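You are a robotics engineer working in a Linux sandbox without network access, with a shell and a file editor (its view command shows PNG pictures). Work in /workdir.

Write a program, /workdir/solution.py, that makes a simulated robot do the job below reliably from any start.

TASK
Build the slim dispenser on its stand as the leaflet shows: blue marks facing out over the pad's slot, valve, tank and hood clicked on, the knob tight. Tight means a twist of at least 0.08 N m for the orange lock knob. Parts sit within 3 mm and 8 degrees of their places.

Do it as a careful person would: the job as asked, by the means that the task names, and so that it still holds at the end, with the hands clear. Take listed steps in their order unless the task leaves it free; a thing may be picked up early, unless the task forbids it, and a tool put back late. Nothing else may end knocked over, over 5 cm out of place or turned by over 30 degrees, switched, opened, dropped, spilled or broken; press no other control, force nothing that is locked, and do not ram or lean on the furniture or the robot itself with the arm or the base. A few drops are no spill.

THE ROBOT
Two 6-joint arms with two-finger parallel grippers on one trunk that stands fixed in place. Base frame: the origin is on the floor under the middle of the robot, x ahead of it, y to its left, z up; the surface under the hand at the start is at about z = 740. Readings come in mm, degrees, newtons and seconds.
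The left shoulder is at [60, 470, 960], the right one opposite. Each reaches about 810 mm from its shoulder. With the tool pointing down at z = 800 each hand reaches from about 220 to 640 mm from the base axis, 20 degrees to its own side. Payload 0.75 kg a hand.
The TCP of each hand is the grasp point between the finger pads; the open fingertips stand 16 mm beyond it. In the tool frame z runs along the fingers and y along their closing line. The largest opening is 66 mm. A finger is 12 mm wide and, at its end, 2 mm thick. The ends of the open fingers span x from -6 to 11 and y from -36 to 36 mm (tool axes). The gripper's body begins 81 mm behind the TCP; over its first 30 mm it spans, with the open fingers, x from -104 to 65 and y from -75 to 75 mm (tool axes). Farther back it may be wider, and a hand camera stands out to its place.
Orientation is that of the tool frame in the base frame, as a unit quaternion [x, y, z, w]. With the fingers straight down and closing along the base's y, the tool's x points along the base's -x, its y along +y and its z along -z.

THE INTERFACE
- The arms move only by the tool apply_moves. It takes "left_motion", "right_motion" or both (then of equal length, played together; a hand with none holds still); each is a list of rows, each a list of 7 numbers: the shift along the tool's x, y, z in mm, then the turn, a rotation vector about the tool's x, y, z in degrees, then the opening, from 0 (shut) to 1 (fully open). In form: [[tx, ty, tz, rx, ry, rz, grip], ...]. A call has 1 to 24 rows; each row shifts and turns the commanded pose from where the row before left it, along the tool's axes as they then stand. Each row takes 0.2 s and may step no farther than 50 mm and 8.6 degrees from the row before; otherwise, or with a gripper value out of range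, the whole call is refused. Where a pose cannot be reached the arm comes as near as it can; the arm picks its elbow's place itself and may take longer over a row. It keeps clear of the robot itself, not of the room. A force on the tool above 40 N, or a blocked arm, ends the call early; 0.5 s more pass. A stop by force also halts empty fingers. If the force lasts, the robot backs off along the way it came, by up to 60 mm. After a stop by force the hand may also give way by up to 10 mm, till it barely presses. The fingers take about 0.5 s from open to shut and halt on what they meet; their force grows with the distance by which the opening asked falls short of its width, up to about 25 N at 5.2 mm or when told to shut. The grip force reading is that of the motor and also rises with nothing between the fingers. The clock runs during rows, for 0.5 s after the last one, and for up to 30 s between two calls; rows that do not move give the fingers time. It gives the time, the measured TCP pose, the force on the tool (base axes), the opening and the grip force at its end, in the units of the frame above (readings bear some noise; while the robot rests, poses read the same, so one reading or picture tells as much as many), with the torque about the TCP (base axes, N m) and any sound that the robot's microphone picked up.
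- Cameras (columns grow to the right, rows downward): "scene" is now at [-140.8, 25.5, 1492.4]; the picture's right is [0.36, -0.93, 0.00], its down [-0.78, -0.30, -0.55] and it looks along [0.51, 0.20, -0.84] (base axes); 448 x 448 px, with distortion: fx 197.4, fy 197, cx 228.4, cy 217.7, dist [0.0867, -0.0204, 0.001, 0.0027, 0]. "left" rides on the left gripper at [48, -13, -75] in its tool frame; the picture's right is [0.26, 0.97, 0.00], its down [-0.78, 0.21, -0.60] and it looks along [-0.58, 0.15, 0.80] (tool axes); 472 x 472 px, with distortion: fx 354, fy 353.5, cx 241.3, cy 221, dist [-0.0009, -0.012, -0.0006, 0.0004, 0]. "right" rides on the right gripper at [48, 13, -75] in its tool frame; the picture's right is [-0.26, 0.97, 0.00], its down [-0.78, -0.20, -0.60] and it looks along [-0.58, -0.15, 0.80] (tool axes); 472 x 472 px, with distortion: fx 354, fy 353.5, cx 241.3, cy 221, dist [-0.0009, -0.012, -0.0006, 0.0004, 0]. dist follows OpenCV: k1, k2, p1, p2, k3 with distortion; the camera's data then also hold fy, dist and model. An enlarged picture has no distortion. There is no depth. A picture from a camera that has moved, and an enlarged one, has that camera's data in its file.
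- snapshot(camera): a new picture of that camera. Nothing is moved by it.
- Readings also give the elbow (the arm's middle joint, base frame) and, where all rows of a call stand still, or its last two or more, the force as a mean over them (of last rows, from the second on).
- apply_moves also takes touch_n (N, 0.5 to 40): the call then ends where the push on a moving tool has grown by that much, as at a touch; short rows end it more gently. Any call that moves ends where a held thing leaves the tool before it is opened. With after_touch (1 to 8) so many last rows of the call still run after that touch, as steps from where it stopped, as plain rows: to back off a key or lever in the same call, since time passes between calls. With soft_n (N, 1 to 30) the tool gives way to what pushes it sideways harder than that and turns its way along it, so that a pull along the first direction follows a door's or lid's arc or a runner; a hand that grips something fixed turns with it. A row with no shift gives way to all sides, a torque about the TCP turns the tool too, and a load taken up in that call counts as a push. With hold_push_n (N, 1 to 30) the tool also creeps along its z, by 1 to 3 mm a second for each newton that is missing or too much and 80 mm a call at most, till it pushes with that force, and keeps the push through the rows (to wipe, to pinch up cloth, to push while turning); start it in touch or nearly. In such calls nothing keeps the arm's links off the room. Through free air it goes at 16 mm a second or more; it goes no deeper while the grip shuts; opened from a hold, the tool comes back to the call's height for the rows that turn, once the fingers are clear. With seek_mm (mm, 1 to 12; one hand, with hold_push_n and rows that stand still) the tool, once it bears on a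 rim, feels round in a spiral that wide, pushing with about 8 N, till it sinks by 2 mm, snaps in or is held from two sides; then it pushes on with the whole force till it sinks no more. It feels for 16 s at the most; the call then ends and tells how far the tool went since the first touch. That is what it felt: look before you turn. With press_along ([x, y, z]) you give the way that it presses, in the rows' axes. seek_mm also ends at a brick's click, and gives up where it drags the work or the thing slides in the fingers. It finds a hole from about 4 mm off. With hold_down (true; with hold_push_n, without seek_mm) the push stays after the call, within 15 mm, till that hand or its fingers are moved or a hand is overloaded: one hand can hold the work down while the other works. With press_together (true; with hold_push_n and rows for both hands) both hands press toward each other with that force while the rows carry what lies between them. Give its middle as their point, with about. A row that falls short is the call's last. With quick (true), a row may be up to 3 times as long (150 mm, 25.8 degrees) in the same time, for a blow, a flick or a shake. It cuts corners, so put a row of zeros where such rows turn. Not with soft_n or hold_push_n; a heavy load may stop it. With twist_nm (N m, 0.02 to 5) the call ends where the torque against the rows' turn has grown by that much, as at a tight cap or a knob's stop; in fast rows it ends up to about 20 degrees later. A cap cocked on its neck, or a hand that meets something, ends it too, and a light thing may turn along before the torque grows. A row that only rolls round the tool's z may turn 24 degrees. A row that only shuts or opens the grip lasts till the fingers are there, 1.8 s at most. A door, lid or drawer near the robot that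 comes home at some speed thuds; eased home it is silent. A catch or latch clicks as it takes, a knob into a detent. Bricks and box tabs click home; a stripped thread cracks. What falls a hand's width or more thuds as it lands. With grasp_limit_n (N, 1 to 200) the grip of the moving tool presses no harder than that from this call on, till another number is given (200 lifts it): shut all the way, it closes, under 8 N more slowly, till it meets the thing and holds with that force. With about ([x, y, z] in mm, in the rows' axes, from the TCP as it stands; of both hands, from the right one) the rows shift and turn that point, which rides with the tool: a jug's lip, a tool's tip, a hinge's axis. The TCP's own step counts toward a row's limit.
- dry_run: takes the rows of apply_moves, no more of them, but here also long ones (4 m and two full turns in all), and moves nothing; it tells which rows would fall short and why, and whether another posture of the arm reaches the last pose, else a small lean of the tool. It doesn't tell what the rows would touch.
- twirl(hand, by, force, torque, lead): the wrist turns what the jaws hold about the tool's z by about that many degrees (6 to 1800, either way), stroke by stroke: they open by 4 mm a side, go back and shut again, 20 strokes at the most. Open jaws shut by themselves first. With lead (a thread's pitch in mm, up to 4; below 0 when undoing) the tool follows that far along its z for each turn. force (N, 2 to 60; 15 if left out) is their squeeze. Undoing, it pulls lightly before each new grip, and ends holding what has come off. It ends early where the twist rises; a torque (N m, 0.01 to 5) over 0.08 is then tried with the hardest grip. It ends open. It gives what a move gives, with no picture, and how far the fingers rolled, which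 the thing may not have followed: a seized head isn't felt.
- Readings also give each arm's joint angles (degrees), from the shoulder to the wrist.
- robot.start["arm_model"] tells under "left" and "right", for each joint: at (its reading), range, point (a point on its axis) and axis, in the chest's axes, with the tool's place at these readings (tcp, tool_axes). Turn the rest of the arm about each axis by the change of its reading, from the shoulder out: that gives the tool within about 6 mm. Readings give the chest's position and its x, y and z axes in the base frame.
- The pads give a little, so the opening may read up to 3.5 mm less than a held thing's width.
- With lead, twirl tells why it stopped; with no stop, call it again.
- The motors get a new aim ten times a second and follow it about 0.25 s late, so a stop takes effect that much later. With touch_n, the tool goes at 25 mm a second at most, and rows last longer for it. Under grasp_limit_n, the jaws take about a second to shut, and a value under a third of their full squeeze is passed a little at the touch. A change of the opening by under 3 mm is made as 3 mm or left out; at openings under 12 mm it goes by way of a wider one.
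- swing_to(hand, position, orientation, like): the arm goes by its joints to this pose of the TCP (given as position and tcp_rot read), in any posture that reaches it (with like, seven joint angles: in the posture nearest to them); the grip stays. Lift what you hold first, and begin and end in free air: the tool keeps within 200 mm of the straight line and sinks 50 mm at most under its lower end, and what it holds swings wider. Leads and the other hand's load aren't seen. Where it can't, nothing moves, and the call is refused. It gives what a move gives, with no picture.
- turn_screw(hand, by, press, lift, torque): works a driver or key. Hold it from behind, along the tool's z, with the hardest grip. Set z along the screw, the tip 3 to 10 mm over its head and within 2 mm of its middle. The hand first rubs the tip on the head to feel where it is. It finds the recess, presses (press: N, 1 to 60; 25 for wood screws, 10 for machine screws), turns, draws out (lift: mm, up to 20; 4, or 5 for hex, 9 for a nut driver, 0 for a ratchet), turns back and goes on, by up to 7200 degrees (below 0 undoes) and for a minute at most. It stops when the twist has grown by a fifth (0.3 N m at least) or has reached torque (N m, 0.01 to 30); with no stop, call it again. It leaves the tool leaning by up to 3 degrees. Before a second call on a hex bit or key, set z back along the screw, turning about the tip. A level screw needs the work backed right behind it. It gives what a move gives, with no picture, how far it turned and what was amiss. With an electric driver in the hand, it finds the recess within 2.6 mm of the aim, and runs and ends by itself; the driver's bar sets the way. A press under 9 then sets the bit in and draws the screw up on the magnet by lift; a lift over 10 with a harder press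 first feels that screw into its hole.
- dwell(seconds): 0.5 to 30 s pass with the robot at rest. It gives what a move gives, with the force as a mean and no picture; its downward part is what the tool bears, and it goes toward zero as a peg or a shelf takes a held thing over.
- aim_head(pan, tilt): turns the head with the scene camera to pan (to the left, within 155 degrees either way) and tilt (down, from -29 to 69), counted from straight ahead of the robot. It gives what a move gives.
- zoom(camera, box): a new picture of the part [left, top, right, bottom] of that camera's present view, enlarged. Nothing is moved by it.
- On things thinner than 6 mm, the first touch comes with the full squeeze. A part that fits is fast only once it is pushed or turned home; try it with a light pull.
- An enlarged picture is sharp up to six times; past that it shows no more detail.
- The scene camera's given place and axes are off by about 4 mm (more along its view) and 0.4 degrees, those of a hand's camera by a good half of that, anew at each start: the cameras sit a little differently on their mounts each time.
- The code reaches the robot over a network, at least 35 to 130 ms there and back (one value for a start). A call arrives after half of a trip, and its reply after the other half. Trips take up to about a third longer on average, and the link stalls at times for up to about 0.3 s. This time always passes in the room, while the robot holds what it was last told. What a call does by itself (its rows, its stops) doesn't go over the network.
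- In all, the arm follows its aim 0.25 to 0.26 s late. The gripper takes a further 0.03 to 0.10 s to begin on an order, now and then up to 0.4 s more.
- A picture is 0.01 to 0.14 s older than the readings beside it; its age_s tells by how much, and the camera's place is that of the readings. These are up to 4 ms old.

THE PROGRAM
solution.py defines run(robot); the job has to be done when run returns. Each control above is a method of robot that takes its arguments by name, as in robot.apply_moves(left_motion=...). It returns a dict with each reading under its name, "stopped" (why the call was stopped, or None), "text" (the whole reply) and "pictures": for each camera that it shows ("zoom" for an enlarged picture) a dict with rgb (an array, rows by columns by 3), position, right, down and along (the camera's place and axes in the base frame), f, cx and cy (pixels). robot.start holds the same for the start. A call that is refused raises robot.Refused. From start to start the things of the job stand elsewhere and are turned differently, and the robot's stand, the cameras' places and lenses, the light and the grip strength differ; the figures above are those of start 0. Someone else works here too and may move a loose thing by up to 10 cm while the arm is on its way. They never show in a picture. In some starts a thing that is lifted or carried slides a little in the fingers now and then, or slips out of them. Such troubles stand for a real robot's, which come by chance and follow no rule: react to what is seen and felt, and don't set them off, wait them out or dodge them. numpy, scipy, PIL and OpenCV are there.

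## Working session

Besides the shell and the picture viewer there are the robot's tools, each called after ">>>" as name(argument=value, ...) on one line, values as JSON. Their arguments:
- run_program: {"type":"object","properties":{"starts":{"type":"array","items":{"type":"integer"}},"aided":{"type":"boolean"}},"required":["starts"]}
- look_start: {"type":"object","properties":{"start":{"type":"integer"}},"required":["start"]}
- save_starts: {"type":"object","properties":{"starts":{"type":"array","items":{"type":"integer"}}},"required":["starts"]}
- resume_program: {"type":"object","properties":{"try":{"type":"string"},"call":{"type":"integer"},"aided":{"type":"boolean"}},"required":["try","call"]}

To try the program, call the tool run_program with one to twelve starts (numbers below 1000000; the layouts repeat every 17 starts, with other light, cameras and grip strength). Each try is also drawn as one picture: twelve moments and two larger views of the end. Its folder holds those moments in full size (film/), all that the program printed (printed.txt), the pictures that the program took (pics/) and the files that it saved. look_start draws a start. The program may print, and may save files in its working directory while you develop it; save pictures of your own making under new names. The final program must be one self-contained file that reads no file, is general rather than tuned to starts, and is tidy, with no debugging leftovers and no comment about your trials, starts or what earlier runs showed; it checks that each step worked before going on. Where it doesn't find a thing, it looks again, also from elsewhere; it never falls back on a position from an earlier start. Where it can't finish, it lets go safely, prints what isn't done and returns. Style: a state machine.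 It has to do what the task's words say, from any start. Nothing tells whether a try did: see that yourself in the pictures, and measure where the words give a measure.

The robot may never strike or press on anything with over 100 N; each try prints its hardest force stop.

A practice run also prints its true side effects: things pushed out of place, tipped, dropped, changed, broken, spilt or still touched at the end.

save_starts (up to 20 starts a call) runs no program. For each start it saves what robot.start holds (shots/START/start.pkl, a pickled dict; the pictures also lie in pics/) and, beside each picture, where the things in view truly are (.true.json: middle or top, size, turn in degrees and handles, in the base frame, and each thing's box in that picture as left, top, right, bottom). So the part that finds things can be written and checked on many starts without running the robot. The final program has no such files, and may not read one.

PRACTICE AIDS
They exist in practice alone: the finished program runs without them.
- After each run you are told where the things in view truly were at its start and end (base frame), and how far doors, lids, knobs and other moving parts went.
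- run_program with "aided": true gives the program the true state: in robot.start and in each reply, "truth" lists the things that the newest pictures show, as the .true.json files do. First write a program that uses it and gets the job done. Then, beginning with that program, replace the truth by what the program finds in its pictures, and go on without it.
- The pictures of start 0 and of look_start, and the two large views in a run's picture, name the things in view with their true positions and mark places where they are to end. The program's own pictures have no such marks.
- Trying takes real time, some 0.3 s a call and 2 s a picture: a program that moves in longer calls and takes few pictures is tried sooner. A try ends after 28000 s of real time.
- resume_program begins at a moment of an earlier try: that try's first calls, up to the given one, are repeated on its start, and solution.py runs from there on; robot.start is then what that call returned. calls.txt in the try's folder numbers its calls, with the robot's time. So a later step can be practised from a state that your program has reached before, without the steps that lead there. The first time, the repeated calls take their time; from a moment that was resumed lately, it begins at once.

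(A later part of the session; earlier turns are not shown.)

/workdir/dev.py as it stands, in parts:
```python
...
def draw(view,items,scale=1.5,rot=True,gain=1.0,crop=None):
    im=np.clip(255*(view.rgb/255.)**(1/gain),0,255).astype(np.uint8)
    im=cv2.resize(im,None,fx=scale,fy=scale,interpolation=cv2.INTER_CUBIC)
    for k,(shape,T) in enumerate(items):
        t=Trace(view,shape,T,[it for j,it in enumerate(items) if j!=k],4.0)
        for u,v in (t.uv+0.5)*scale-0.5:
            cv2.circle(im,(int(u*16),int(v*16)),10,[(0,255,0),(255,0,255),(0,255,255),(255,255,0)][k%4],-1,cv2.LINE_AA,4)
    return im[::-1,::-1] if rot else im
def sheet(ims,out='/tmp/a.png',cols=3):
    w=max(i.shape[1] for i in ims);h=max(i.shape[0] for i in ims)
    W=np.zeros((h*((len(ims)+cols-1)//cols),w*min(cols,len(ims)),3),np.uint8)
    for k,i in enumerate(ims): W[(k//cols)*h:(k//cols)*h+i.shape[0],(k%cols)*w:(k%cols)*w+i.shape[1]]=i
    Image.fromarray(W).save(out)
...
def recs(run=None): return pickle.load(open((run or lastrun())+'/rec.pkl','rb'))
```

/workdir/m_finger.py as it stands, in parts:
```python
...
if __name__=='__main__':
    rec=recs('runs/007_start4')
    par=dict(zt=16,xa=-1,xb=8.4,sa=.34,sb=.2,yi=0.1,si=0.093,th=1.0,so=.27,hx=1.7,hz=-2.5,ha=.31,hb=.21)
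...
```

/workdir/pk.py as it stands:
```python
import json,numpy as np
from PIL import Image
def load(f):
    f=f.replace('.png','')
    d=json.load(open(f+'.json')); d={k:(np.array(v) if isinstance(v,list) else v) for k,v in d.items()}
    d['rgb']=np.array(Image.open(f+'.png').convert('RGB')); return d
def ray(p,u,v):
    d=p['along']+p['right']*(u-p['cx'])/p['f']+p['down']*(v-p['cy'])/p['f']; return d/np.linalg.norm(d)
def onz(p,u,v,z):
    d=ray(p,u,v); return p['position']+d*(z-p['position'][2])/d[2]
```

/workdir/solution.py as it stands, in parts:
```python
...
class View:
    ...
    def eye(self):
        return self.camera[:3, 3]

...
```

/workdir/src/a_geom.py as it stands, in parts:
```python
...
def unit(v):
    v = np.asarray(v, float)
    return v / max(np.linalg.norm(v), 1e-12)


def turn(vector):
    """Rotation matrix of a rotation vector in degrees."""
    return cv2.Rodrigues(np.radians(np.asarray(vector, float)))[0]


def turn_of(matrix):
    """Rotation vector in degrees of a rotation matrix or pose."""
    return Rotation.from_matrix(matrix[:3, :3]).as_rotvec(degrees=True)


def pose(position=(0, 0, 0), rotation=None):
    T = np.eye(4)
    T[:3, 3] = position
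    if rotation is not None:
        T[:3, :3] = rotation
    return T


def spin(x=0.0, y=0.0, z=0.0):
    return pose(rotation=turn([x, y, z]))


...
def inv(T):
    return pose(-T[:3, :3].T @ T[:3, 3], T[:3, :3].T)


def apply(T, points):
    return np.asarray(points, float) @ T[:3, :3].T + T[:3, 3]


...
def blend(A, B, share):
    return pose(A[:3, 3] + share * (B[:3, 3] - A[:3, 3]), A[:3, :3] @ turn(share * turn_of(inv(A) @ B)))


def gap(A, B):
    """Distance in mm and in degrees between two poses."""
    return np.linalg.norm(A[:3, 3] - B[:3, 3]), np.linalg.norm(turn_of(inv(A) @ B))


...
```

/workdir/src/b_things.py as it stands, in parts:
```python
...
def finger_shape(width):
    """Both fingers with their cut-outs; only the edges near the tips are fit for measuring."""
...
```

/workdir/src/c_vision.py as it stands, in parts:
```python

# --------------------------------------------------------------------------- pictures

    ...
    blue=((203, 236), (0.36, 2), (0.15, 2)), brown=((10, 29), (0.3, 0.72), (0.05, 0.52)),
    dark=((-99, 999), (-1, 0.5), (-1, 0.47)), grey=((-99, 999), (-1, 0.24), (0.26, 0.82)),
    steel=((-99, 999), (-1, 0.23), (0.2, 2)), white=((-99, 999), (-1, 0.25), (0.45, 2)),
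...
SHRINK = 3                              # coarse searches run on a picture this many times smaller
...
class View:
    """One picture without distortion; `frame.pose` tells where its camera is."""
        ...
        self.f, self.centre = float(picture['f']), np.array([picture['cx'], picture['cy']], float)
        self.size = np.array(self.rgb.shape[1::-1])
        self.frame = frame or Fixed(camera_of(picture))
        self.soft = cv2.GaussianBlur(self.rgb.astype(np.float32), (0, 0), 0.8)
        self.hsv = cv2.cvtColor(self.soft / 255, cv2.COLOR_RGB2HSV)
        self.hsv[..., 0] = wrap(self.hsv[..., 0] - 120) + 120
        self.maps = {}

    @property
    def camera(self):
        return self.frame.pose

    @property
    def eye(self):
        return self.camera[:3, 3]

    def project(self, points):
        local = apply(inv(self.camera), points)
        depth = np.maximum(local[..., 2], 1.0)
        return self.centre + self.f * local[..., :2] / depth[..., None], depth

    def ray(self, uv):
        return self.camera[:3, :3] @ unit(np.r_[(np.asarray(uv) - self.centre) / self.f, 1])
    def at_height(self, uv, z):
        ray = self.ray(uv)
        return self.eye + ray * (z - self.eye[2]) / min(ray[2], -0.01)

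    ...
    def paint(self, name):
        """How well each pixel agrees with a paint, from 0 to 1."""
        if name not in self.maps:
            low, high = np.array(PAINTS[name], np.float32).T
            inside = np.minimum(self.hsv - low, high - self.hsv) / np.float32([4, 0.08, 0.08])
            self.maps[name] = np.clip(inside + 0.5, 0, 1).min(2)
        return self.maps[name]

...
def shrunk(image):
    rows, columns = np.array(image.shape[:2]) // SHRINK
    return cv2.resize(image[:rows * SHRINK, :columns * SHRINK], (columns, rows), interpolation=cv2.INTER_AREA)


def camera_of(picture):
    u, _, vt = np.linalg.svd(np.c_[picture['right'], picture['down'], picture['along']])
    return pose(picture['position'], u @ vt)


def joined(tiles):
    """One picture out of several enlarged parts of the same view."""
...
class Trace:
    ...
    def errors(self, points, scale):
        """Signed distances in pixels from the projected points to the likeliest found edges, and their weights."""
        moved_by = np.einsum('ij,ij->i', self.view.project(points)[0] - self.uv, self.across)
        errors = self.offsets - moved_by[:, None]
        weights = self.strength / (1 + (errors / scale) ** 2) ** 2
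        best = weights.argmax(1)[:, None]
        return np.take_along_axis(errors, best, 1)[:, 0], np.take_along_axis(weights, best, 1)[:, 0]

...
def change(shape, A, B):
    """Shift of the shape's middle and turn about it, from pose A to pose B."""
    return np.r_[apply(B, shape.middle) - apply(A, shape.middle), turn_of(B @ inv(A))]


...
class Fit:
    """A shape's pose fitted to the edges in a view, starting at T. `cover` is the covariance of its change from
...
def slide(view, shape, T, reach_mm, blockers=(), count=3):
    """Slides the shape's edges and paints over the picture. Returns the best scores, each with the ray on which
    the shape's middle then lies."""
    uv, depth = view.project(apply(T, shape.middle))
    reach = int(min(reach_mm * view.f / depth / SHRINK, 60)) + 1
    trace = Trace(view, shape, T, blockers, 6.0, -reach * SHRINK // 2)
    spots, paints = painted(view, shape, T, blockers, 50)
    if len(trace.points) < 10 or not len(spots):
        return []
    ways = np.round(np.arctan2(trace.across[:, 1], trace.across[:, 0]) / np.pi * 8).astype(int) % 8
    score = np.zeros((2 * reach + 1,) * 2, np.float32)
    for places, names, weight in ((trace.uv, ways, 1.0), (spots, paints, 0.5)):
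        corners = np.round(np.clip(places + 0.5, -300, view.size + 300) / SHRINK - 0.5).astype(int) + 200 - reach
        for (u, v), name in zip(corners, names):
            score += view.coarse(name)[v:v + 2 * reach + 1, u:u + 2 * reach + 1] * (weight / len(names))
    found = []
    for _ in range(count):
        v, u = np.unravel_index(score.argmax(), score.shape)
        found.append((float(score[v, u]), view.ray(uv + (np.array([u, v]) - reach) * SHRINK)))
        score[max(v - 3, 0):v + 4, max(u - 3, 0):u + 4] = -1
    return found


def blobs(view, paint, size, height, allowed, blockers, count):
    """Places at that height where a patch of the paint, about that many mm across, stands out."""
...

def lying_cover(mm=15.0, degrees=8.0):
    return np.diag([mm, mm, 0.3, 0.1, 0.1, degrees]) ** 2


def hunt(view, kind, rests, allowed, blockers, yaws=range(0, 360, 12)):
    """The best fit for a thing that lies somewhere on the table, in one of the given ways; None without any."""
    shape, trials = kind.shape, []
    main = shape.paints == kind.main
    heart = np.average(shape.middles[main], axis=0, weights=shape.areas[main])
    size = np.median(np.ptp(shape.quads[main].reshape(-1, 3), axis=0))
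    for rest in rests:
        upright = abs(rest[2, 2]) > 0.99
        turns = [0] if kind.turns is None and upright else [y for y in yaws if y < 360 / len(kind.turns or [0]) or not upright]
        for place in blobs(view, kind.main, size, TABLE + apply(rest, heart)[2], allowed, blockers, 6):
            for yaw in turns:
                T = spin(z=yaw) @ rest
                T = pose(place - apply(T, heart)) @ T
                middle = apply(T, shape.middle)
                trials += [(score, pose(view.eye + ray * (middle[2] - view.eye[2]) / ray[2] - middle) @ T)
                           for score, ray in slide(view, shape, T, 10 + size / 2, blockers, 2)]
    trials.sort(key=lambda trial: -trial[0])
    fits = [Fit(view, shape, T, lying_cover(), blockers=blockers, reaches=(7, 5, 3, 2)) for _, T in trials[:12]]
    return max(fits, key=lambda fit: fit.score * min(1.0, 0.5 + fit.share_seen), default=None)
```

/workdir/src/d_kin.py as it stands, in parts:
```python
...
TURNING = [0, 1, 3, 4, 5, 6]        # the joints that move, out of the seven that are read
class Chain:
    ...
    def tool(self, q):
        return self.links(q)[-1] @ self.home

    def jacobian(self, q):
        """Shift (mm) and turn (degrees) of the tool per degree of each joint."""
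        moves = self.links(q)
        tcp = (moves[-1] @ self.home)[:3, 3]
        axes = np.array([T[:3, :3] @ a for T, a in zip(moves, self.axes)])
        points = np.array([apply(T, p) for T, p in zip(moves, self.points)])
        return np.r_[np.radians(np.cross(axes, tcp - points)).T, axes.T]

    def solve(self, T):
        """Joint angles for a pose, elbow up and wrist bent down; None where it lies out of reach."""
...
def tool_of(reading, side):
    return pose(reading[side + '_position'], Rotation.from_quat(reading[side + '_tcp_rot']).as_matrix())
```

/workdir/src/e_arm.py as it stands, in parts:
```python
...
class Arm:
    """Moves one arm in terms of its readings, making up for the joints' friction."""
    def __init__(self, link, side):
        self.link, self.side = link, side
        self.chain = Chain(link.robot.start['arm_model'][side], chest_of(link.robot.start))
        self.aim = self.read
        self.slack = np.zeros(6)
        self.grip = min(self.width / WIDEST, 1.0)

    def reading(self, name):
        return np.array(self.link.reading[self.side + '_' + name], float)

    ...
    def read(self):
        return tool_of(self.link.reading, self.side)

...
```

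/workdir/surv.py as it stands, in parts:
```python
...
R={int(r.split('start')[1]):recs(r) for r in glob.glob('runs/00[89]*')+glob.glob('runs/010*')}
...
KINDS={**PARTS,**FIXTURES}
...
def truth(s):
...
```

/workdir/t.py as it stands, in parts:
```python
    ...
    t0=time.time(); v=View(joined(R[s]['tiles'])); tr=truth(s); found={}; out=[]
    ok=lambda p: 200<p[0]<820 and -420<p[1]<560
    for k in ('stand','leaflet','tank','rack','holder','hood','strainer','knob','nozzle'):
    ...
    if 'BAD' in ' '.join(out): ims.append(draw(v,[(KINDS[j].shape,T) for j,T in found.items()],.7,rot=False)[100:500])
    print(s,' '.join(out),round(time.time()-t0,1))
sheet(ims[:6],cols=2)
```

View /tmp/a.png

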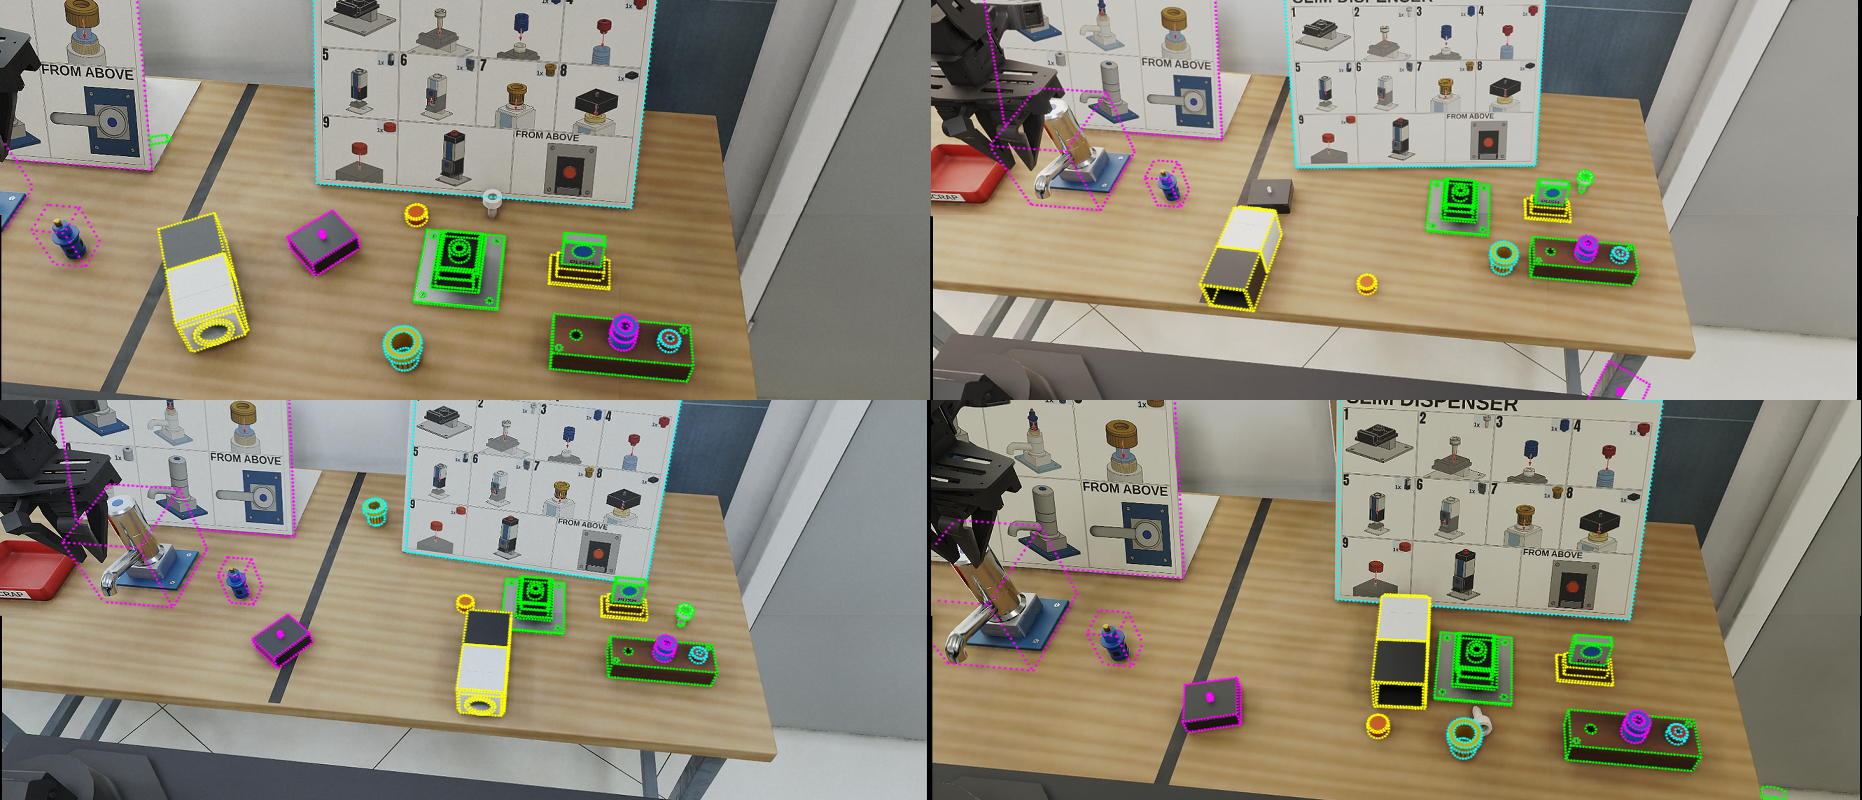

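```bash
cd /workdir; python - <<'EOF'
s=open('src/c_vision.py').read()
s=s.replace("dark=((-99, 999), (-1, 0.5), (-1, 0.47))","dark=((-99, 999), (-1, 0.48), (-1, 0.5))")
s=s.replace("allowed, blockers, 6):","allowed, blockers, 8):")
s=s.replace('''def lying_cover(''','''def table_outline(view):
    """The outline of the bench's top in the base frame's x and y."""
    wood = cv2.morphologyEx(shrunk(view.paint('wood')), cv2.MORPH_OPEN, np.ones((5, 5))) > 0.7
    _, labels, sizes, _ = cv2.connectedComponentsWithStats(wood.astype(np.uint8))
    large = 1 + np.nonzero(sizes[1:, cv2.CC_STAT_AREA] > 0.03 * wood.sum())[0]
    corners = cv2.convexHull(np.argwhere(np.isin(labels, large))[:, ::-1].astype(np.int32))[:, 0]
    return np.float32([view.at_height((uv + 0.5) * SHRINK, TABLE)[:2] for uv in corners])


def lying_cover(''')
open('src/c_vision.py','w').write(s)
s=open('t.py').read()
s=s.replace("ok=lambda p: 200<p[0]<820 and -420<p[1]<560","ol=table_outline(v); ok=lambda p: cv2.pointPolygonTest(ol,(p[0],p[1]),True)>0 and p[0]<850 and p[1]<600")
s=s.replace("print(s,' '.join(out),round(time.time()-t0,1))","print(s,[o for o in out if 'BAD' in o or 'none' in o],(ol.min(0)-tr['stand'][:2,3]).round(),(ol.max(0)-tr['stand'][:2,3]).round(),out[-1],round(time.time()-t0,1))")
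open('t.py','w').write(s)
EOF
python t.py
```

```text
17 ['tank 0.79/0.85 BAD 1,180'] [-198. -338.] [322. 658.] nozz 0.77/0.89 5.7
18 [] [-248. -336.] [303. 797.] nozz 0.78/0.95 4.1
19 [] [-228. -340.] [329. 715.] nozz 0.79/0.97 5.4
20 ['leaf 0.85/0.87 BAD 93,0'] [-228. -331.] [331. 881.] nozz 0.76/0.97 5.0
21 [] [-200. -342.] [325. 638.] nozz 0.73/0.90 3.7
22 ['hood 0.84/1.00 BAD 6,0', 'stra 0.85/0.80 BAD 7,0'] [-225. -342.] [339. 770.] nozz 0.82/0.99 4.4
23 [] [-227. -355.] [325. 852.] nozz 0.80/0.94 3.6
24 [] [-236. -338.] [323. 642.] nozz 0.83/0.99 4.5
25 [] [-207. -336.] [316. 725.] nozz 0.80/0.96 3.9
26 [] [-236. -347.] [849. 714.] nozz 0.80/0.86 4.0
27 ['tank 0.74/1.00 BAD 2,180', 'nozz 0.58/0.78 BAD 408,103'] [-198. -352.] [334. 834.] nozz 0.58/0.78 BAD 408,103 4.5
28 [] [-226. -338.] [340. 836.] nozz 0.76/0.95 5.1
29 [] [-226. -335.] [336. 861.] nozz 0.81/0.91 3.5
30 [] [-245. -335.] [324. 825.] nozz 0.81/0.91 4.8
31 [] [-243. -344.] [329. 847.] nozz 0.77/0.90 3.9
32 [] [-232. -342.] [328. 712.] nozz 0.79/0.80 4.1
33 [] [-238. -346.] [320. 700.] nozz 0.75/0.94 4.1
```

```bash
cd /workdir; cat > t2.py <<'EOF'
from surv import *
s=27; v=View(joined(R[s]['tiles'])); tr=truth(s); ol=table_outline(v); ok=lambda p: cv2.pointPolygonTest(ol,(p[0],p[1]),True)>0 and p[0]<850 and p[1]<600
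st=hunt(v,STAND,STAND.rests,ok,[]).pose; off=pose(st[:3,3]-tr['stand'][:3,3])
it={k:(KINDS[k].shape,Fit(v,KINDS[k].shape,off@T,lying_cover(4,2) if k not in('pump','valve','pad') else np.eye(6)).pose) for k,T in tr.items() if k!='nozzle'}; it['nb']=(NEIGHBOUR.shape,st)
bl=list(it.values())
print(np.array(blobs(v,'white',24,750,ok,bl,8)))
f=hunt(v,NOZZLE,NOZZLE.rests,ok,bl); print(f.pose,f.score,f.share_seen)
g=Fit(v,NOZZLE.shape,off@tr['nozzle'],lying_cover(),blockers=bl); print(g.pose,g.score,g.share_seen)
im=draw(v,bl+[(NOZZLE.shape,f.pose),(NOZZLE.shape,g.pose)],2,rot=False); sheet([im[550:1350,600:1800]])
EOF
python t2.py
```

```text
[[633.85 436.08 750.  ]
 [707.   463.29 750.  ]
 [349.98 -27.82 750.  ]
 [598.06 198.31 750.  ]
 [550.69 193.01 750.  ]
 [701.54 216.72 750.  ]]
[[ -0.05  -0.98  -0.18 694.38]
 [  0.28  -0.19   0.94 179.81]
 [ -0.96   0.     0.28 743.38]
 [  0.     0.     0.     1.  ]] 0.5653750568338349 0.4722222222222222
[[ -0.26   0.39  -0.89 367.41]
 [ -0.11  -0.92  -0.37 -19.99]
 [ -0.96   0.     0.28 743.44]
 [  0.     0.     0.     1.  ]] 0.4943277089486001 0.8076923076923077
```

View /tmp/a.png

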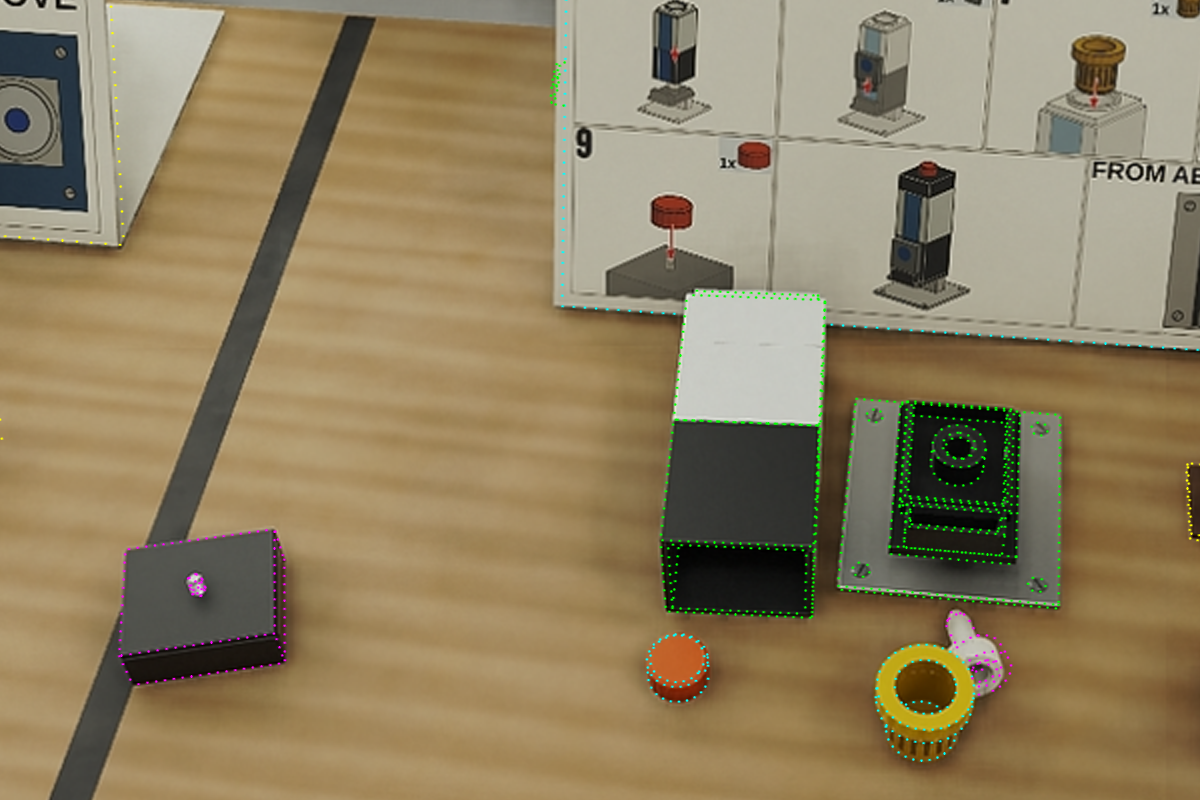

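```bash
cd /workdir; python - <<'EOF'
s=open('src/c_vision.py').read()
s=s.replace("found.append((float(score[v, u]), view.ray(","found.append((float(score[v, u]) * trace.share_seen ** 0.3, view.ray(")
a=s.index('def hunt(')
s=s[:a]+'''def best_placed(view, shape, starts, reach_mm, blockers, reaches=(7, 5, 3, 2)):
    """The best fit of a shape that keeps its height and tilt, out of several rough poses."""
    trials = []
    for T in starts:
        middle = apply(T, shape.middle)
        trials += [(score, pose(view.eye + ray * (middle[2] - view.eye[2]) / ray[2] - middle) @ T)
                   for score, ray in slide(view, shape, T, reach_mm, blockers, 2)]
    trials.sort(key=lambda trial: -trial[0])
    fits = [Fit(view, shape, T, lying_cover(), blockers=blockers, reaches=reaches) for _, T in trials[:6]]
    return max(fits, key=merit, default=None)


def merit(fit):
    return fit.score * min(1.0, 0.4 + fit.share_seen)


def hunt(view, kind, rests, allowed, blockers):
    """Fits for a thing that lies somewhere on the table in one of the given ways, the best first."""
    shape, fits = kind.shape, []
    main = shape.paints == kind.main
    heart = np.average(shape.middles[main], axis=0, weights=shape.areas[main])
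    size = np.median(np.ptp(shape.quads[main].reshape(-1, 3), axis=0))
    for rest in rests:
        span = 360 if abs(rest[2, 2]) < 0.99 else 360 // len(kind.turns) if kind.turns else 1
        turned = [spin(z=yaw) @ rest for yaw in range(0, span, 12)]
        for place in blobs(view, kind.main, size, TABLE + apply(rest, heart)[2], allowed, blockers, 6):
            fits.append(best_placed(view, shape, [pose(place - apply(T, heart)) @ T for T in turned], 10 + size / 2, blockers))
    return sorted((fit for fit in fits if fit and allowed(apply(fit.pose, shape.middle))), key=merit, reverse=True)
'''
open('src/c_vision.py','w').write(s)
EOF
cat > src/f_belief.py <<'EOF'


# --------------------------------------------------------------------------- what is known, and how well

def lever(arm):
    """Carries a shift and turn over to a point that lies `arm` away."""
    M = np.eye(6)
    M[:3, 3:] = np.radians(np.cross(arm, np.eye(3)))
    return M


def spread(mm, degrees):
    return np.diag(np.r_[np.ones(3) * mm, np.ones(3) * degrees] ** 2)


class Belief:
    """One Kalman filter over the errors of all frames: cameras, joints, tools and things."""

    def __init__(self):
        self.frames, self.cover = [], np.zeros((0, 0))

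    def enrol(self, frame, cover):
        self.frames.append(frame)
        self.cover = np.pad(self.cover, (0, 6))
        self.cover[-6:, -6:] = cover
        return slice(len(self.cover) - 6, len(self.cover))

    def slopes(self, frame, pivot):
        """How a frame shifts and turns at the pivot with each of the errors."""
        J = np.zeros((6, len(self.cover)))
        while isinstance(frame, Frame):
            J[:, frame.slot] = frame.slopes(pivot)
            frame = frame.parent
        return J

    def between(self, frame, other, pivot):
        J = self.slopes(frame, pivot) - self.slopes(other, pivot)
        return J, J @ self.cover @ J.T

    def absorb(self, frame, view, shape, fit):
        """Takes in a fit of the shape that belongs to the frame."""
        middle = apply(fit.pose, shape.middle)
        ray, depth = unit(middle - view.eye), np.linalg.norm(middle - view.eye)
        floor = spread(0.15, np.degrees(0.15 / shape.radius))
        floor[:3, :3] += np.outer(ray, ray) * (0.12 * depth / shape.radius) ** 2
        damping = np.linalg.inv(np.eye(6) + fit.weight @ floor)
        weight, pull = damping @ fit.weight, damping @ fit.pull
        J, cover = self.between(frame, view.frame, middle)
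        gain = self.cover @ J.T @ np.linalg.inv(np.eye(6) + weight @ cover)
        seen, done = inv(view.camera) @ fit.pose, np.zeros(len(self.cover))
        for _ in range(3):
            step = gain @ (weight @ (change(shape, frame.pose, view.camera @ seen) + J @ done) + pull) - done
            for each in self.frames:
                each.correct(step[each.slot])
            done += step
        self.cover -= gain @ weight @ J @ self.cover
        self.cover = (self.cover + self.cover.T) / 2


class Frame:
    """A pose relative to a parent (None: the base frame) whose error the belief tracks, in its own axes."""

    def __init__(self, belief, local, parent, cover):
        self.belief, self.local, self.parent = belief, local, parent
        self.slot = belief.enrol(self, cover)

    @property
    def pose(self):
        return self.local if self.parent is None else self.parent.pose @ self.local

    def slopes(self, pivot):
        T = self.pose
        return lever(pivot - T[:3, 3]) @ np.kron(np.eye(2), T[:3, :3])

    def correct(self, step):
        self.local = self.local @ pose(step[:3], turn(step[3:]))

    def loosen(self, cover, pivot):
        """Adds doubt, given in the base frame's axes about the pivot."""
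        own = np.linalg.inv(self.slopes(pivot))
        self.belief.cover[self.slot, self.slot] += own @ cover @ own.T

    def fade(self, share):
        self.belief.cover[self.slot] *= share
        self.belief.cover[:, self.slot] *= share

    def hang_on(self, parent):
        """Makes the frame go along with another parent from now on."""
        T, belief = self.pose, self.belief
        rows = np.linalg.solve(self.slopes(T[:3, 3]), belief.between(self, parent, T[:3, 3])[0])
        belief.cover[self.slot] = rows @ belief.cover
        belief.cover[:, self.slot] = belief.cover @ rows.T
        self.parent, self.local = parent, T if parent is None else inv(parent.pose) @ T


class Joints(Frame):
    """The tool as the joint readings place it, once each joint's own offset is added."""

    def __init__(self, belief, arm):
        super().__init__(belief, None, None, np.diag([1.0, 1.0, 1.5, 2.5, 2.5, 2.5]) ** 2)
        self.arm, self.offsets, self.known = arm, np.zeros(6), (None, None)

    @property
    def pose(self):
        q = self.arm.q + self.offsets
        if not np.array_equal(q, self.known[0]):
            self.known = q, self.arm.chain.tool(q)
        return self.known[1]

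    def slopes(self, pivot):
        return lever(pivot - self.pose[:3, 3]) @ self.arm.chain.jacobian(self.arm.q + self.offsets)

    def correct(self, step):
        self.offsets = self.offsets + step


class Thing(Frame):
    def __init__(self, belief, name, kind):
        super().__init__(belief, np.eye(4), None, np.zeros((6, 6)))
        self.name, self.kind, self.shape, self.found = name, kind, kind.shape, False

    @property
    def middle(self):
        return apply(self.pose, self.shape.middle)

    @property
    def corners(self):
        low, high = self.shape.low, self.shape.high
        return apply(self.pose, [(x, y, z) for x in (low[0], high[0]) for y in (low[1], high[1]) for z in (low[2], high[2])])

    def put(self, T, cover, parent=None):
        """Forgets what was known and starts anew from this pose."""
        self.parent, self.local, self.found = parent, T if parent is None else inv(parent.pose) @ T, True
        self.fade(0.0)
        self.loosen(cover, self.middle)
EOF
cat > t.py <<'EOF'
from dev import *
class FL:  # fake link
    def __init__(s,st): s.robot=type('R',(),dict(start=st)); s.reading=st
st=pickle.load(open('shots/4/start.pkl','rb')); link=FL(st); B=Belief()
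FLEX=spread(1.5,.6)
H={}
for h in('left','right'):
    a=Arm(link,h); j=Joints(B,a); t=Frame(B,np.eye(4),j,FLEX); c=Frame(B,inv(tool_of(st,h))@camera_of(st['pictures'][h]),t,spread(2.4,.25)); H[h]=(a,j,t,c)
S=Thing(B,'stand',STAND); S.put(pose((420,90,740)),np.diag([.1,.1,.1,.01,.01,.01])**2)
def observe(view,th,bl=()):
    T=th.pose; J,cov=B.between(th,view.frame,th.middle); cov=cov*2+spread(.5,.5); sd=np.sqrt(np.linalg.eigvalsh(cov[:3,:3])[-1]); d=np.linalg.norm(th.middle-view.eye)
    starts=[T]+[pose(view.eye+ray*d-th.middle)@T for _,ray in slide(view,th.shape,T,3*sd,bl)]
    f=max([Fit(view,th.shape,A,cov,T,bl,(14,9,6,4,2,2)) for A in starts],key=merit); inn=change(th.shape,T,f.pose)
    if f.score>.45: B.absorb(th,view,th.shape,f)
    return f,inn,sd
last={}
for r in recs('runs/007_start4')[:4]+recs('runs/007_start4')[-4:]:
    h=r['h']; a,j,t,c=H[h]; link.reading=r['last']; v=View(r['pic'],c); sh=finger_shape(a.width)
    o=type('O',(Frame,),{}); t.shape=sh; t.middle=apply(t.pose,sh.middle); f,inn,sd=observe(v,t); print(h,round(f.score,2),inn,c.local[:3,3])
rec=recs('runs/005_start4'); print(rec[0].keys())
for r in rec:
    h=r['h']; a,j,t,c=H[h]; link.reading=r['last']
    if h in last:
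        mm,dg=gap(last[h],a.read); rho=np.exp(-mm/300-dg/60); t.fade(rho); B.cover[t.slot,t.slot]+=(1-rho**2)*FLEX; t.local=blend(np.eye(4),t.local,rho)
    last[h]=a.read
    v=View(r['pic'],c); f,inn,sd=observe(v,S,[(finger_shape(a.width),t.pose)])
    print(h[0],round(f.score,2),round(sd,1),inn.round(1),j.offsets.round(1),np.r_[t.local[:3,3],turn_of(t.local)].round(1))
EOF
python - <<'EOF'
s=open('/workdir/src/e_arm.py').read()
s=s.replace('''    @property
    def q(self):
        q = self.chain.solve(self.read)
        return self.reading('joint angles')[TURNING] if q is None else q
''','''    @property
    def q(self):
        if self.solved[0] is not self.link.reading:
            q = self.chain.solve(self.read)
            self.solved = self.link.reading, self.reading('joint angles')[TURNING] if q is None else q
        return self.solved[1]
''').replace("        self.aim = self.read\n        self.slack","        self.aim, self.solved = self.read, (None, None)\n        self.slack")
open('/workdir/src/e_arm.py','w').write(s)
EOF
python t.py
```

```text
left 0.86 [-0.56 -0.56  0.16  0.13  0.16 -0.13] [ 47.29 -12.26 -74.95]
left 0.88 [-0.04 -0.04  0.07  0.03  0.06  0.03] [ 47.31 -12.22 -74.89]
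left 0.9 [-0.06 -0.05  0.03  0.02 -0.04  0.08] [ 47.3  -12.16 -74.89]
left 0.9 [-0.09 -0.04  0.05 -0.02 -0.07  0.14] [ 47.28 -12.11 -74.9 ]
right 0.86 [ 1.67  0.56 -2.09 -0.    0.04 -0.05] [ 48.69  13.32 -77.28]
right 0.89 [ 0.02  0.07 -0.    0.03 -0.03 -0.14] [ 48.7   13.24 -77.3 ]
right 0.93 [-0.05  0.05 -0.01 -0.06 -0.09 -0.17] [ 48.68  13.16 -77.32]
right 0.93 [-0.07  0.04  0.02 -0.01 -0.11 -0.23] [ 48.67  13.08 -77.34]
dict_keys(['tag', 'h', 'pic', 'cmd', 'last'])
l 0.82 29.0 [ 2.2  1.1 -0.1  0.7  0.  -2.1] [-0.  -0.3  0.5  0.5 -0.5  1.9] [ 0.3  0.3  0.1  0.2 -0.2 -0.1]
l 0.75 4.5 [ 1.1  0.3  1.2 -0.1  0.1  0.1] [-0.  -0.3  0.6  0.5 -0.7  1.9] [ 1.  -0.1  0.1 -0.1 -0.2 -0. ]
l 0.73 3.9 [ 0.4 -1.5 -2.1  0.1 -0.  -0. ] [-0.1 -0.5  0.8  0.6 -0.9  1.8] [ 0.3  0.3 -1.6  0.   0.  -0. ]
l 0.82 3.6 [-0.1 -0.3  0.3  0.   0.2 -0.1] [-0.1 -0.5  0.9  0.6 -0.9  1.9] [ 0.6  0.  -0.4 -0.1 -0.1 -0.1]
l 0.75 3.7 [-1.2 -0.5 -0.8  0.4  0.1 -0.1] [-0.2 -0.5  0.9  0.7 -1.   1.8] [ 0.9  0.5 -0.6 -0.  -0.3 -0. ]
l 0.79 3.2 [-0.2 -0.6 -0.2  0.   0.1 -0. ] [-0.2 -0.5  0.9  0.7 -1.   1.8] [ 0.9  0.2 -0.4 -0.1 -0.2 -0. ]
l 0.8 3.3 [-0.8 -0.9  0.   0.3 -0.3  0. ] [-0.2 -0.5  0.8  0.7 -0.9  1.7] [ 2.  -0.  -0.4 -0.  -0.4 -0. ]
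l 0.7 3.6 [ 1.5  0.9 -0.  -0.4  0.3 -0.2] [-0.2 -0.4  0.8  0.6 -0.9  1.8] [ 2.  -0.4 -0.5 -0.2 -0.4 -0. ]
l 0.69 5.1 [-0.2  0.2 -2.2  0.2  0.4 -0.1] [-0.1 -0.4  0.8  0.6 -0.9  1.8] [ 0.1 -0.4 -1.1 -0.2 -0.4  0. ]
l 0.71 2.6 [ 0.3 -1.3 -0.9 -0.1 -0.  -0.1] [-0.1 -0.4  0.8  0.6 -0.9  1.8] [ 0.2 -0.1 -1.9 -0.2 -0.3 -0. ]
l 0.74 2.1 [-0.9  0.7  0.7  0.3  0.1  0.1] [-0.2 -0.4  0.7  0.6 -0.8  1.8] [ 0.2  0.2 -0.2  0.  -0.4 -0. ]
l 0.76 0.7 [-0.3  0.3  0.2  0.1  0.1  0. ] [-0.2 -0.4  0.7  0.6 -0.8  1.8] [ 0.2  0.2 -0.   0.  -0.5 -0. ]
l 0.76 0.7 [-0.1  0.1  0.   0.   0.1  0. ] [-0.2 -0.4  0.7  0.6 -0.8  1.8] [ 0.2  0.1  0.   0.  -0.5 -0. ]
l 0.77 0.7 [ 0.2  0.   0.3 -0.1 -0.   0. ] [-0.2 -0.4  0.7  0.6 -0.8  1.8] [ 0.3  0.1  0.1  0.  -0.5 -0. ]
l 0.78 0.6 [-0.1  0.   0.   0.1  0.  -0.1] [-0.2 -0.4  0.7  0.6 -0.8  1.8] [ 0.3  0.1  0.2  0.  -0.5 -0.1]
l 0.78 0.6 [ 0.   0.   0.1  0.1 -0.   0. ] [-0.2 -0.4  0.7  0.6 -0.8  1.8] [ 0.3  0.1  0.2  0.1 -0.5 -0.1]
l 0.77 0.6 [ 0.1 -0.4 -0.2  0.  -0.1 -0.1] [-0.2 -0.4  0.7  0.6 -0.8  1.8] [ 0.3  0.2  0.   0.1 -0.5 -0.1]
l 0.77 0.7 [-0.2 -0.  -0.1  0.   0.   0. ] [-0.2 -0.4  0.7  0.7 -0.8  1.8] [ 0.2  0.3  0.   0.1 -0.5 -0.1]
l 0.76 0.7 [ 0.1 -0.1  0.2 -0.   0.1 -0. ] [-0.2 -0.4  0.7  0.7 -0.8  1.8] [ 0.4  0.3  0.   0.  -0.5 -0.1]
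l 0.76 0.6 [-0.  0. -0. -0.  0.  0.] [-0.2 -0.4  0.7  0.7 -0.8  1.8] [ 0.3  0.3  0.1  0.  -0.5 -0. ]
l 0.74 0.6 [-0.  -0.2  0.1  0.1  0.1 -0. ] [-0.2 -0.4  0.7  0.7 -0.8  1.8] [ 0.5  0.4  0.1  0.  -0.6 -0. ]
l 0.74 0.6 [ 0.  -0.   0.   0.   0.  -0.1] [-0.2 -0.4  0.7  0.7 -0.8  1.8] [ 0.5  0.3  0.  -0.  -0.6 -0.1]
l 0.75 0.6 [ 0.1  0.3 -0.2  0.  -0.   0. ] [-0.2 -0.4  0.7  0.6 -0.8  1.8] [ 0.4  0.2 -0.  -0.  -0.6 -0.1]
l 0.76 0.6 [-0.  -0.1  0.  -0.   0.   0. ] [-0.2 -0.4  0.7  0.7 -0.8  1.8] [ 0.4  0.2  0.  -0.  -0.6 -0.1]
l 0.75 0.6 [-0.  -0.1  0.   0.  -0.1 -0. ] [-0.2 -0.4  0.7  0.7 -0.8  1.8] [ 0.4  0.3  0.  -0.  -0.5 -0.1]
l 0.75 0.6 [-0.1  0.2 -0.2 -0.   0.  -0. ] [-0.2 -0.4  0.7  0.7 -0.8  1.8] [ 0.3  0.2 -0.  -0.  -0.5 -0.1]
l 0.74 0.6 [ 0.  -0.1  0.3 -0.2 -0.1  0. ] [-0.2 -0.4  0.7  0.7 -0.8  1.8] [ 0.4  0.2  0.1 -0.  -0.5 -0.1]
l 0.75 0.7 [-0.1  0.1 -0.1  0.1  0.   0. ] [-0.2 -0.4  0.7  0.7 -0.8  1.8] [ 0.3  0.2  0.1 -0.  -0.5 -0.1]
l 0.76 0.7 [-0.2  0.2 -0.   0.1  0.1  0. ] [-0.2 -0.4  0.7  0.7 -0.8  1.8] [ 0.1  0.2  0.1  0.  -0.6 -0. ]
l 0.75 0.6 [ 0.2 -0.   0.1  0.  -0.  -0. ] [-0.2 -0.4  0.7  0.7 -0.8  1.8] [ 0.2  0.2  0.1  0.  -0.6 -0.1]
l 0.76 0.6 [-0.   0.   0.1 -0.  -0.   0.1] [-0.2 -0.4  0.7  0.6 -0.8  1.8] [ 0.2  0.2  0.1  0.  -0.5 -0. ]
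l 0.76 0.6 [ 0.  -0.2 -0.2  0.  -0.1 -0. ] [-0.2 -0.4  0.7  0.7 -0.8  1.8] [ 0.2  0.2  0.   0.  -0.5 -0.1]
l 0.77 0.6 [ 0.1  0.   0.1 -0.   0.  -0.1] [-0.2 -0.4  0.7  0.7 -0.8  1.8] [ 0.2  0.2  0.1 -0.  -0.5 -0.1]
l 0.76 0.7 [ 0.  -0.   0.2  0.   0.  -0. ] [-0.2 -0.4  0.7  0.7 -0.8  1.8] [ 0.4  0.2  0.1 -0.  -0.6 -0.1]
l 0.76 0.6 [-0.1  0.1 -0.3  0.   0.1  0. ] [-0.2 -0.4  0.7  0.6 -0.8  1.8] [ 0.2  0.2  0.  -0.  -0.6 -0.1]
l 0.77 0.6 [ 0.2 -0.2  0.  -0.1 -0.1  0.1] [-0.2 -0.4  0.7  0.7 -0.8  1.8] [ 0.3  0.2 -0.   0.  -0.5 -0.1]
l 0.77 0.6 [-0.1 -0.  -0.1  0.   0.1  0. ] [-0.2 -0.4  0.7  0.7 -0.8  1.8] [ 0.2  0.3 -0.1 -0.  -0.6 -0. ]
l 0.76 0.6 [ 0.1  0.3  0.3  0.  -0.  -0. ] [-0.2 -0.4  0.7  0.6 -0.8  1.8] [ 0.4  0.1  0.1  0.  -0.5 -0.1]
l 0.76 0.7 [ 0.1 -0.1 -0.1  0.  -0.1  0.1] [-0.2 -0.4  0.7  0.6 -0.8  1.8] [ 0.4  0.1  0.   0.  -0.5 -0. ]
l 0.77 0.6 [-0.1 -0.2 -0.   0.   0.   0.1] [-0.2 -0.4  0.7  0.6 -0.8  1.8] [ 0.4  0.2 -0.   0.1 -0.5 -0. ]
l 0.75 0.7 [-0.1  0.1 -0.   0.   0.  -0. ] [-0.2 -0.4  0.7  0.6 -0.8  1.8] [ 0.3  0.2  0.   0.1 -0.5 -0. ]
l 0.0 0.9 [0. 0. 0. 0. 0. 0.] [-0.2 -0.4  0.7  0.6 -0.8  1.8] [ 0.3  0.2  0.   0.1 -0.5 -0. ]
l 0.0 1.0 [0. 0. 0. 0. 0. 0.] [-0.2 -0.4  0.7  0.6 -0.8  1.8] [ 0.3  0.2  0.   0.1 -0.5 -0. ]
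l 0.0 1.1 [0. 0. 0. 0. 0. 0.] [-0.2 -0.4  0.7  0.6 -0.8  1.8] [ 0.3  0.2  0.   0.1 -0.5 -0. ]
l 0.72 3.7 [-2.  -0.5  0.8  0.1  0.1 -0.2] [-0.2 -0.4  0.7  0.6 -0.8  1.8] [ 1.3  0.4 -0.2 -0.2  0.  -0.1]
l 0.71 1.8 [-0.5 -0.2 -0.4  0.1 -0.1  0. ] [-0.2 -0.4  0.7  0.6 -0.8  1.8] [ 1.6  0.5 -0.4 -0.2 -0.1 -0.1]
l 0.83 3.0 [ 6.6 -7.2 -2.4 -0.5 -0.9  0.9] [-0.2 -0.2  0.5  0.7 -0.4  1.8] [ 0.8 -3.2 -1.8  1.  -0.3  0. ]
l 0.83 3.1 [ 1.2 -2.9 -0.9 -0.4 -0.1 -0.1] [-0.2 -0.3  0.6  0.7 -0.4  1.8] [ 1.2 -3.4 -1.8  0.9  0.1 -0. ]
l 0.87 2.3 [ 1.2 -0.3 -1.   0.  -0.1  0.1] [-0.2 -0.3  0.6  0.7 -0.4  1.8] [ 0.4 -3.2 -2.   0.8 -0.1 -0. ]
l 0.0 5.0 [0. 0. 0. 0. 0. 0.] [-0.2 -0.3  0.6  0.7 -0.4  1.8] [ 0.1 -0.7 -0.5  0.2 -0.  -0. ]
l 0.0 5.1 [0. 0. 0. 0. 0. 0.] [-0.2 -0.3  0.6  0.7 -0.4  1.8] [ 0.1 -0.7 -0.4  0.2 -0.  -0. ]
l 0.0 2.9 [0. 0. 0. 0. 0. 0.] [-0.2 -0.3  0.6  0.7 -0.4  1.8] [ 0.  -0.2 -0.1  0.  -0.  -0. ]
l 0.0 3.0 [0. 0. 0. 0. 0. 0.] [-0.2 -0.3  0.6  0.7 -0.4  1.8] [ 0.  -0.1 -0.1  0.  -0.  -0. ]
r 0.7 34.9 [ 3.5 -4.8  2.8  3.8  4.6 -5.9] [ 1.2  0.7 -0.5 -4.2  0.5 -3.2] [-0.3  0.3  0.3  0.4  0.2 -0.2]
r 0.76 8.2 [-1.7 -2.6 -3.6 -0.2  0.6 -0. ] [ 1.3  0.7 -0.7 -5.1  0.7 -2.5] [-0.6  0.8  0.2  0.1  0.2 -0.2]
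r 0.71 3.4 [ 0.8 -0.2  1.2 -0.  -0.1  0. ] [ 1.4  0.7 -0.6 -5.3  0.7 -2.3] [ 0.   0.7  0.5 -0.   0.1 -0. ]
r 0.7 1.3 [ 0.7  0.1  0.5  0.1  0.  -0.3] [ 1.4  0.7 -0.5 -5.4  0.5 -2.2] [ 0.1  0.6  0.6  0.   0.2 -0.2]
r 0.71 4.6 [ 0.5  0.3  0.4  0.2 -0.2  0.1] [ 1.4  0.7 -0.5 -5.4  0.5 -2.2] [-0.1  0.4  0.2 -0.   0.3 -0. ]
r 0.73 2.3 [ 0.1 -0.5 -1.2 -0.  -0.  -0.1] [ 1.4  0.7 -0.5 -5.3  0.5 -2.3] [-0.7  0.3 -0.4 -0.1  0.3 -0. ]
```

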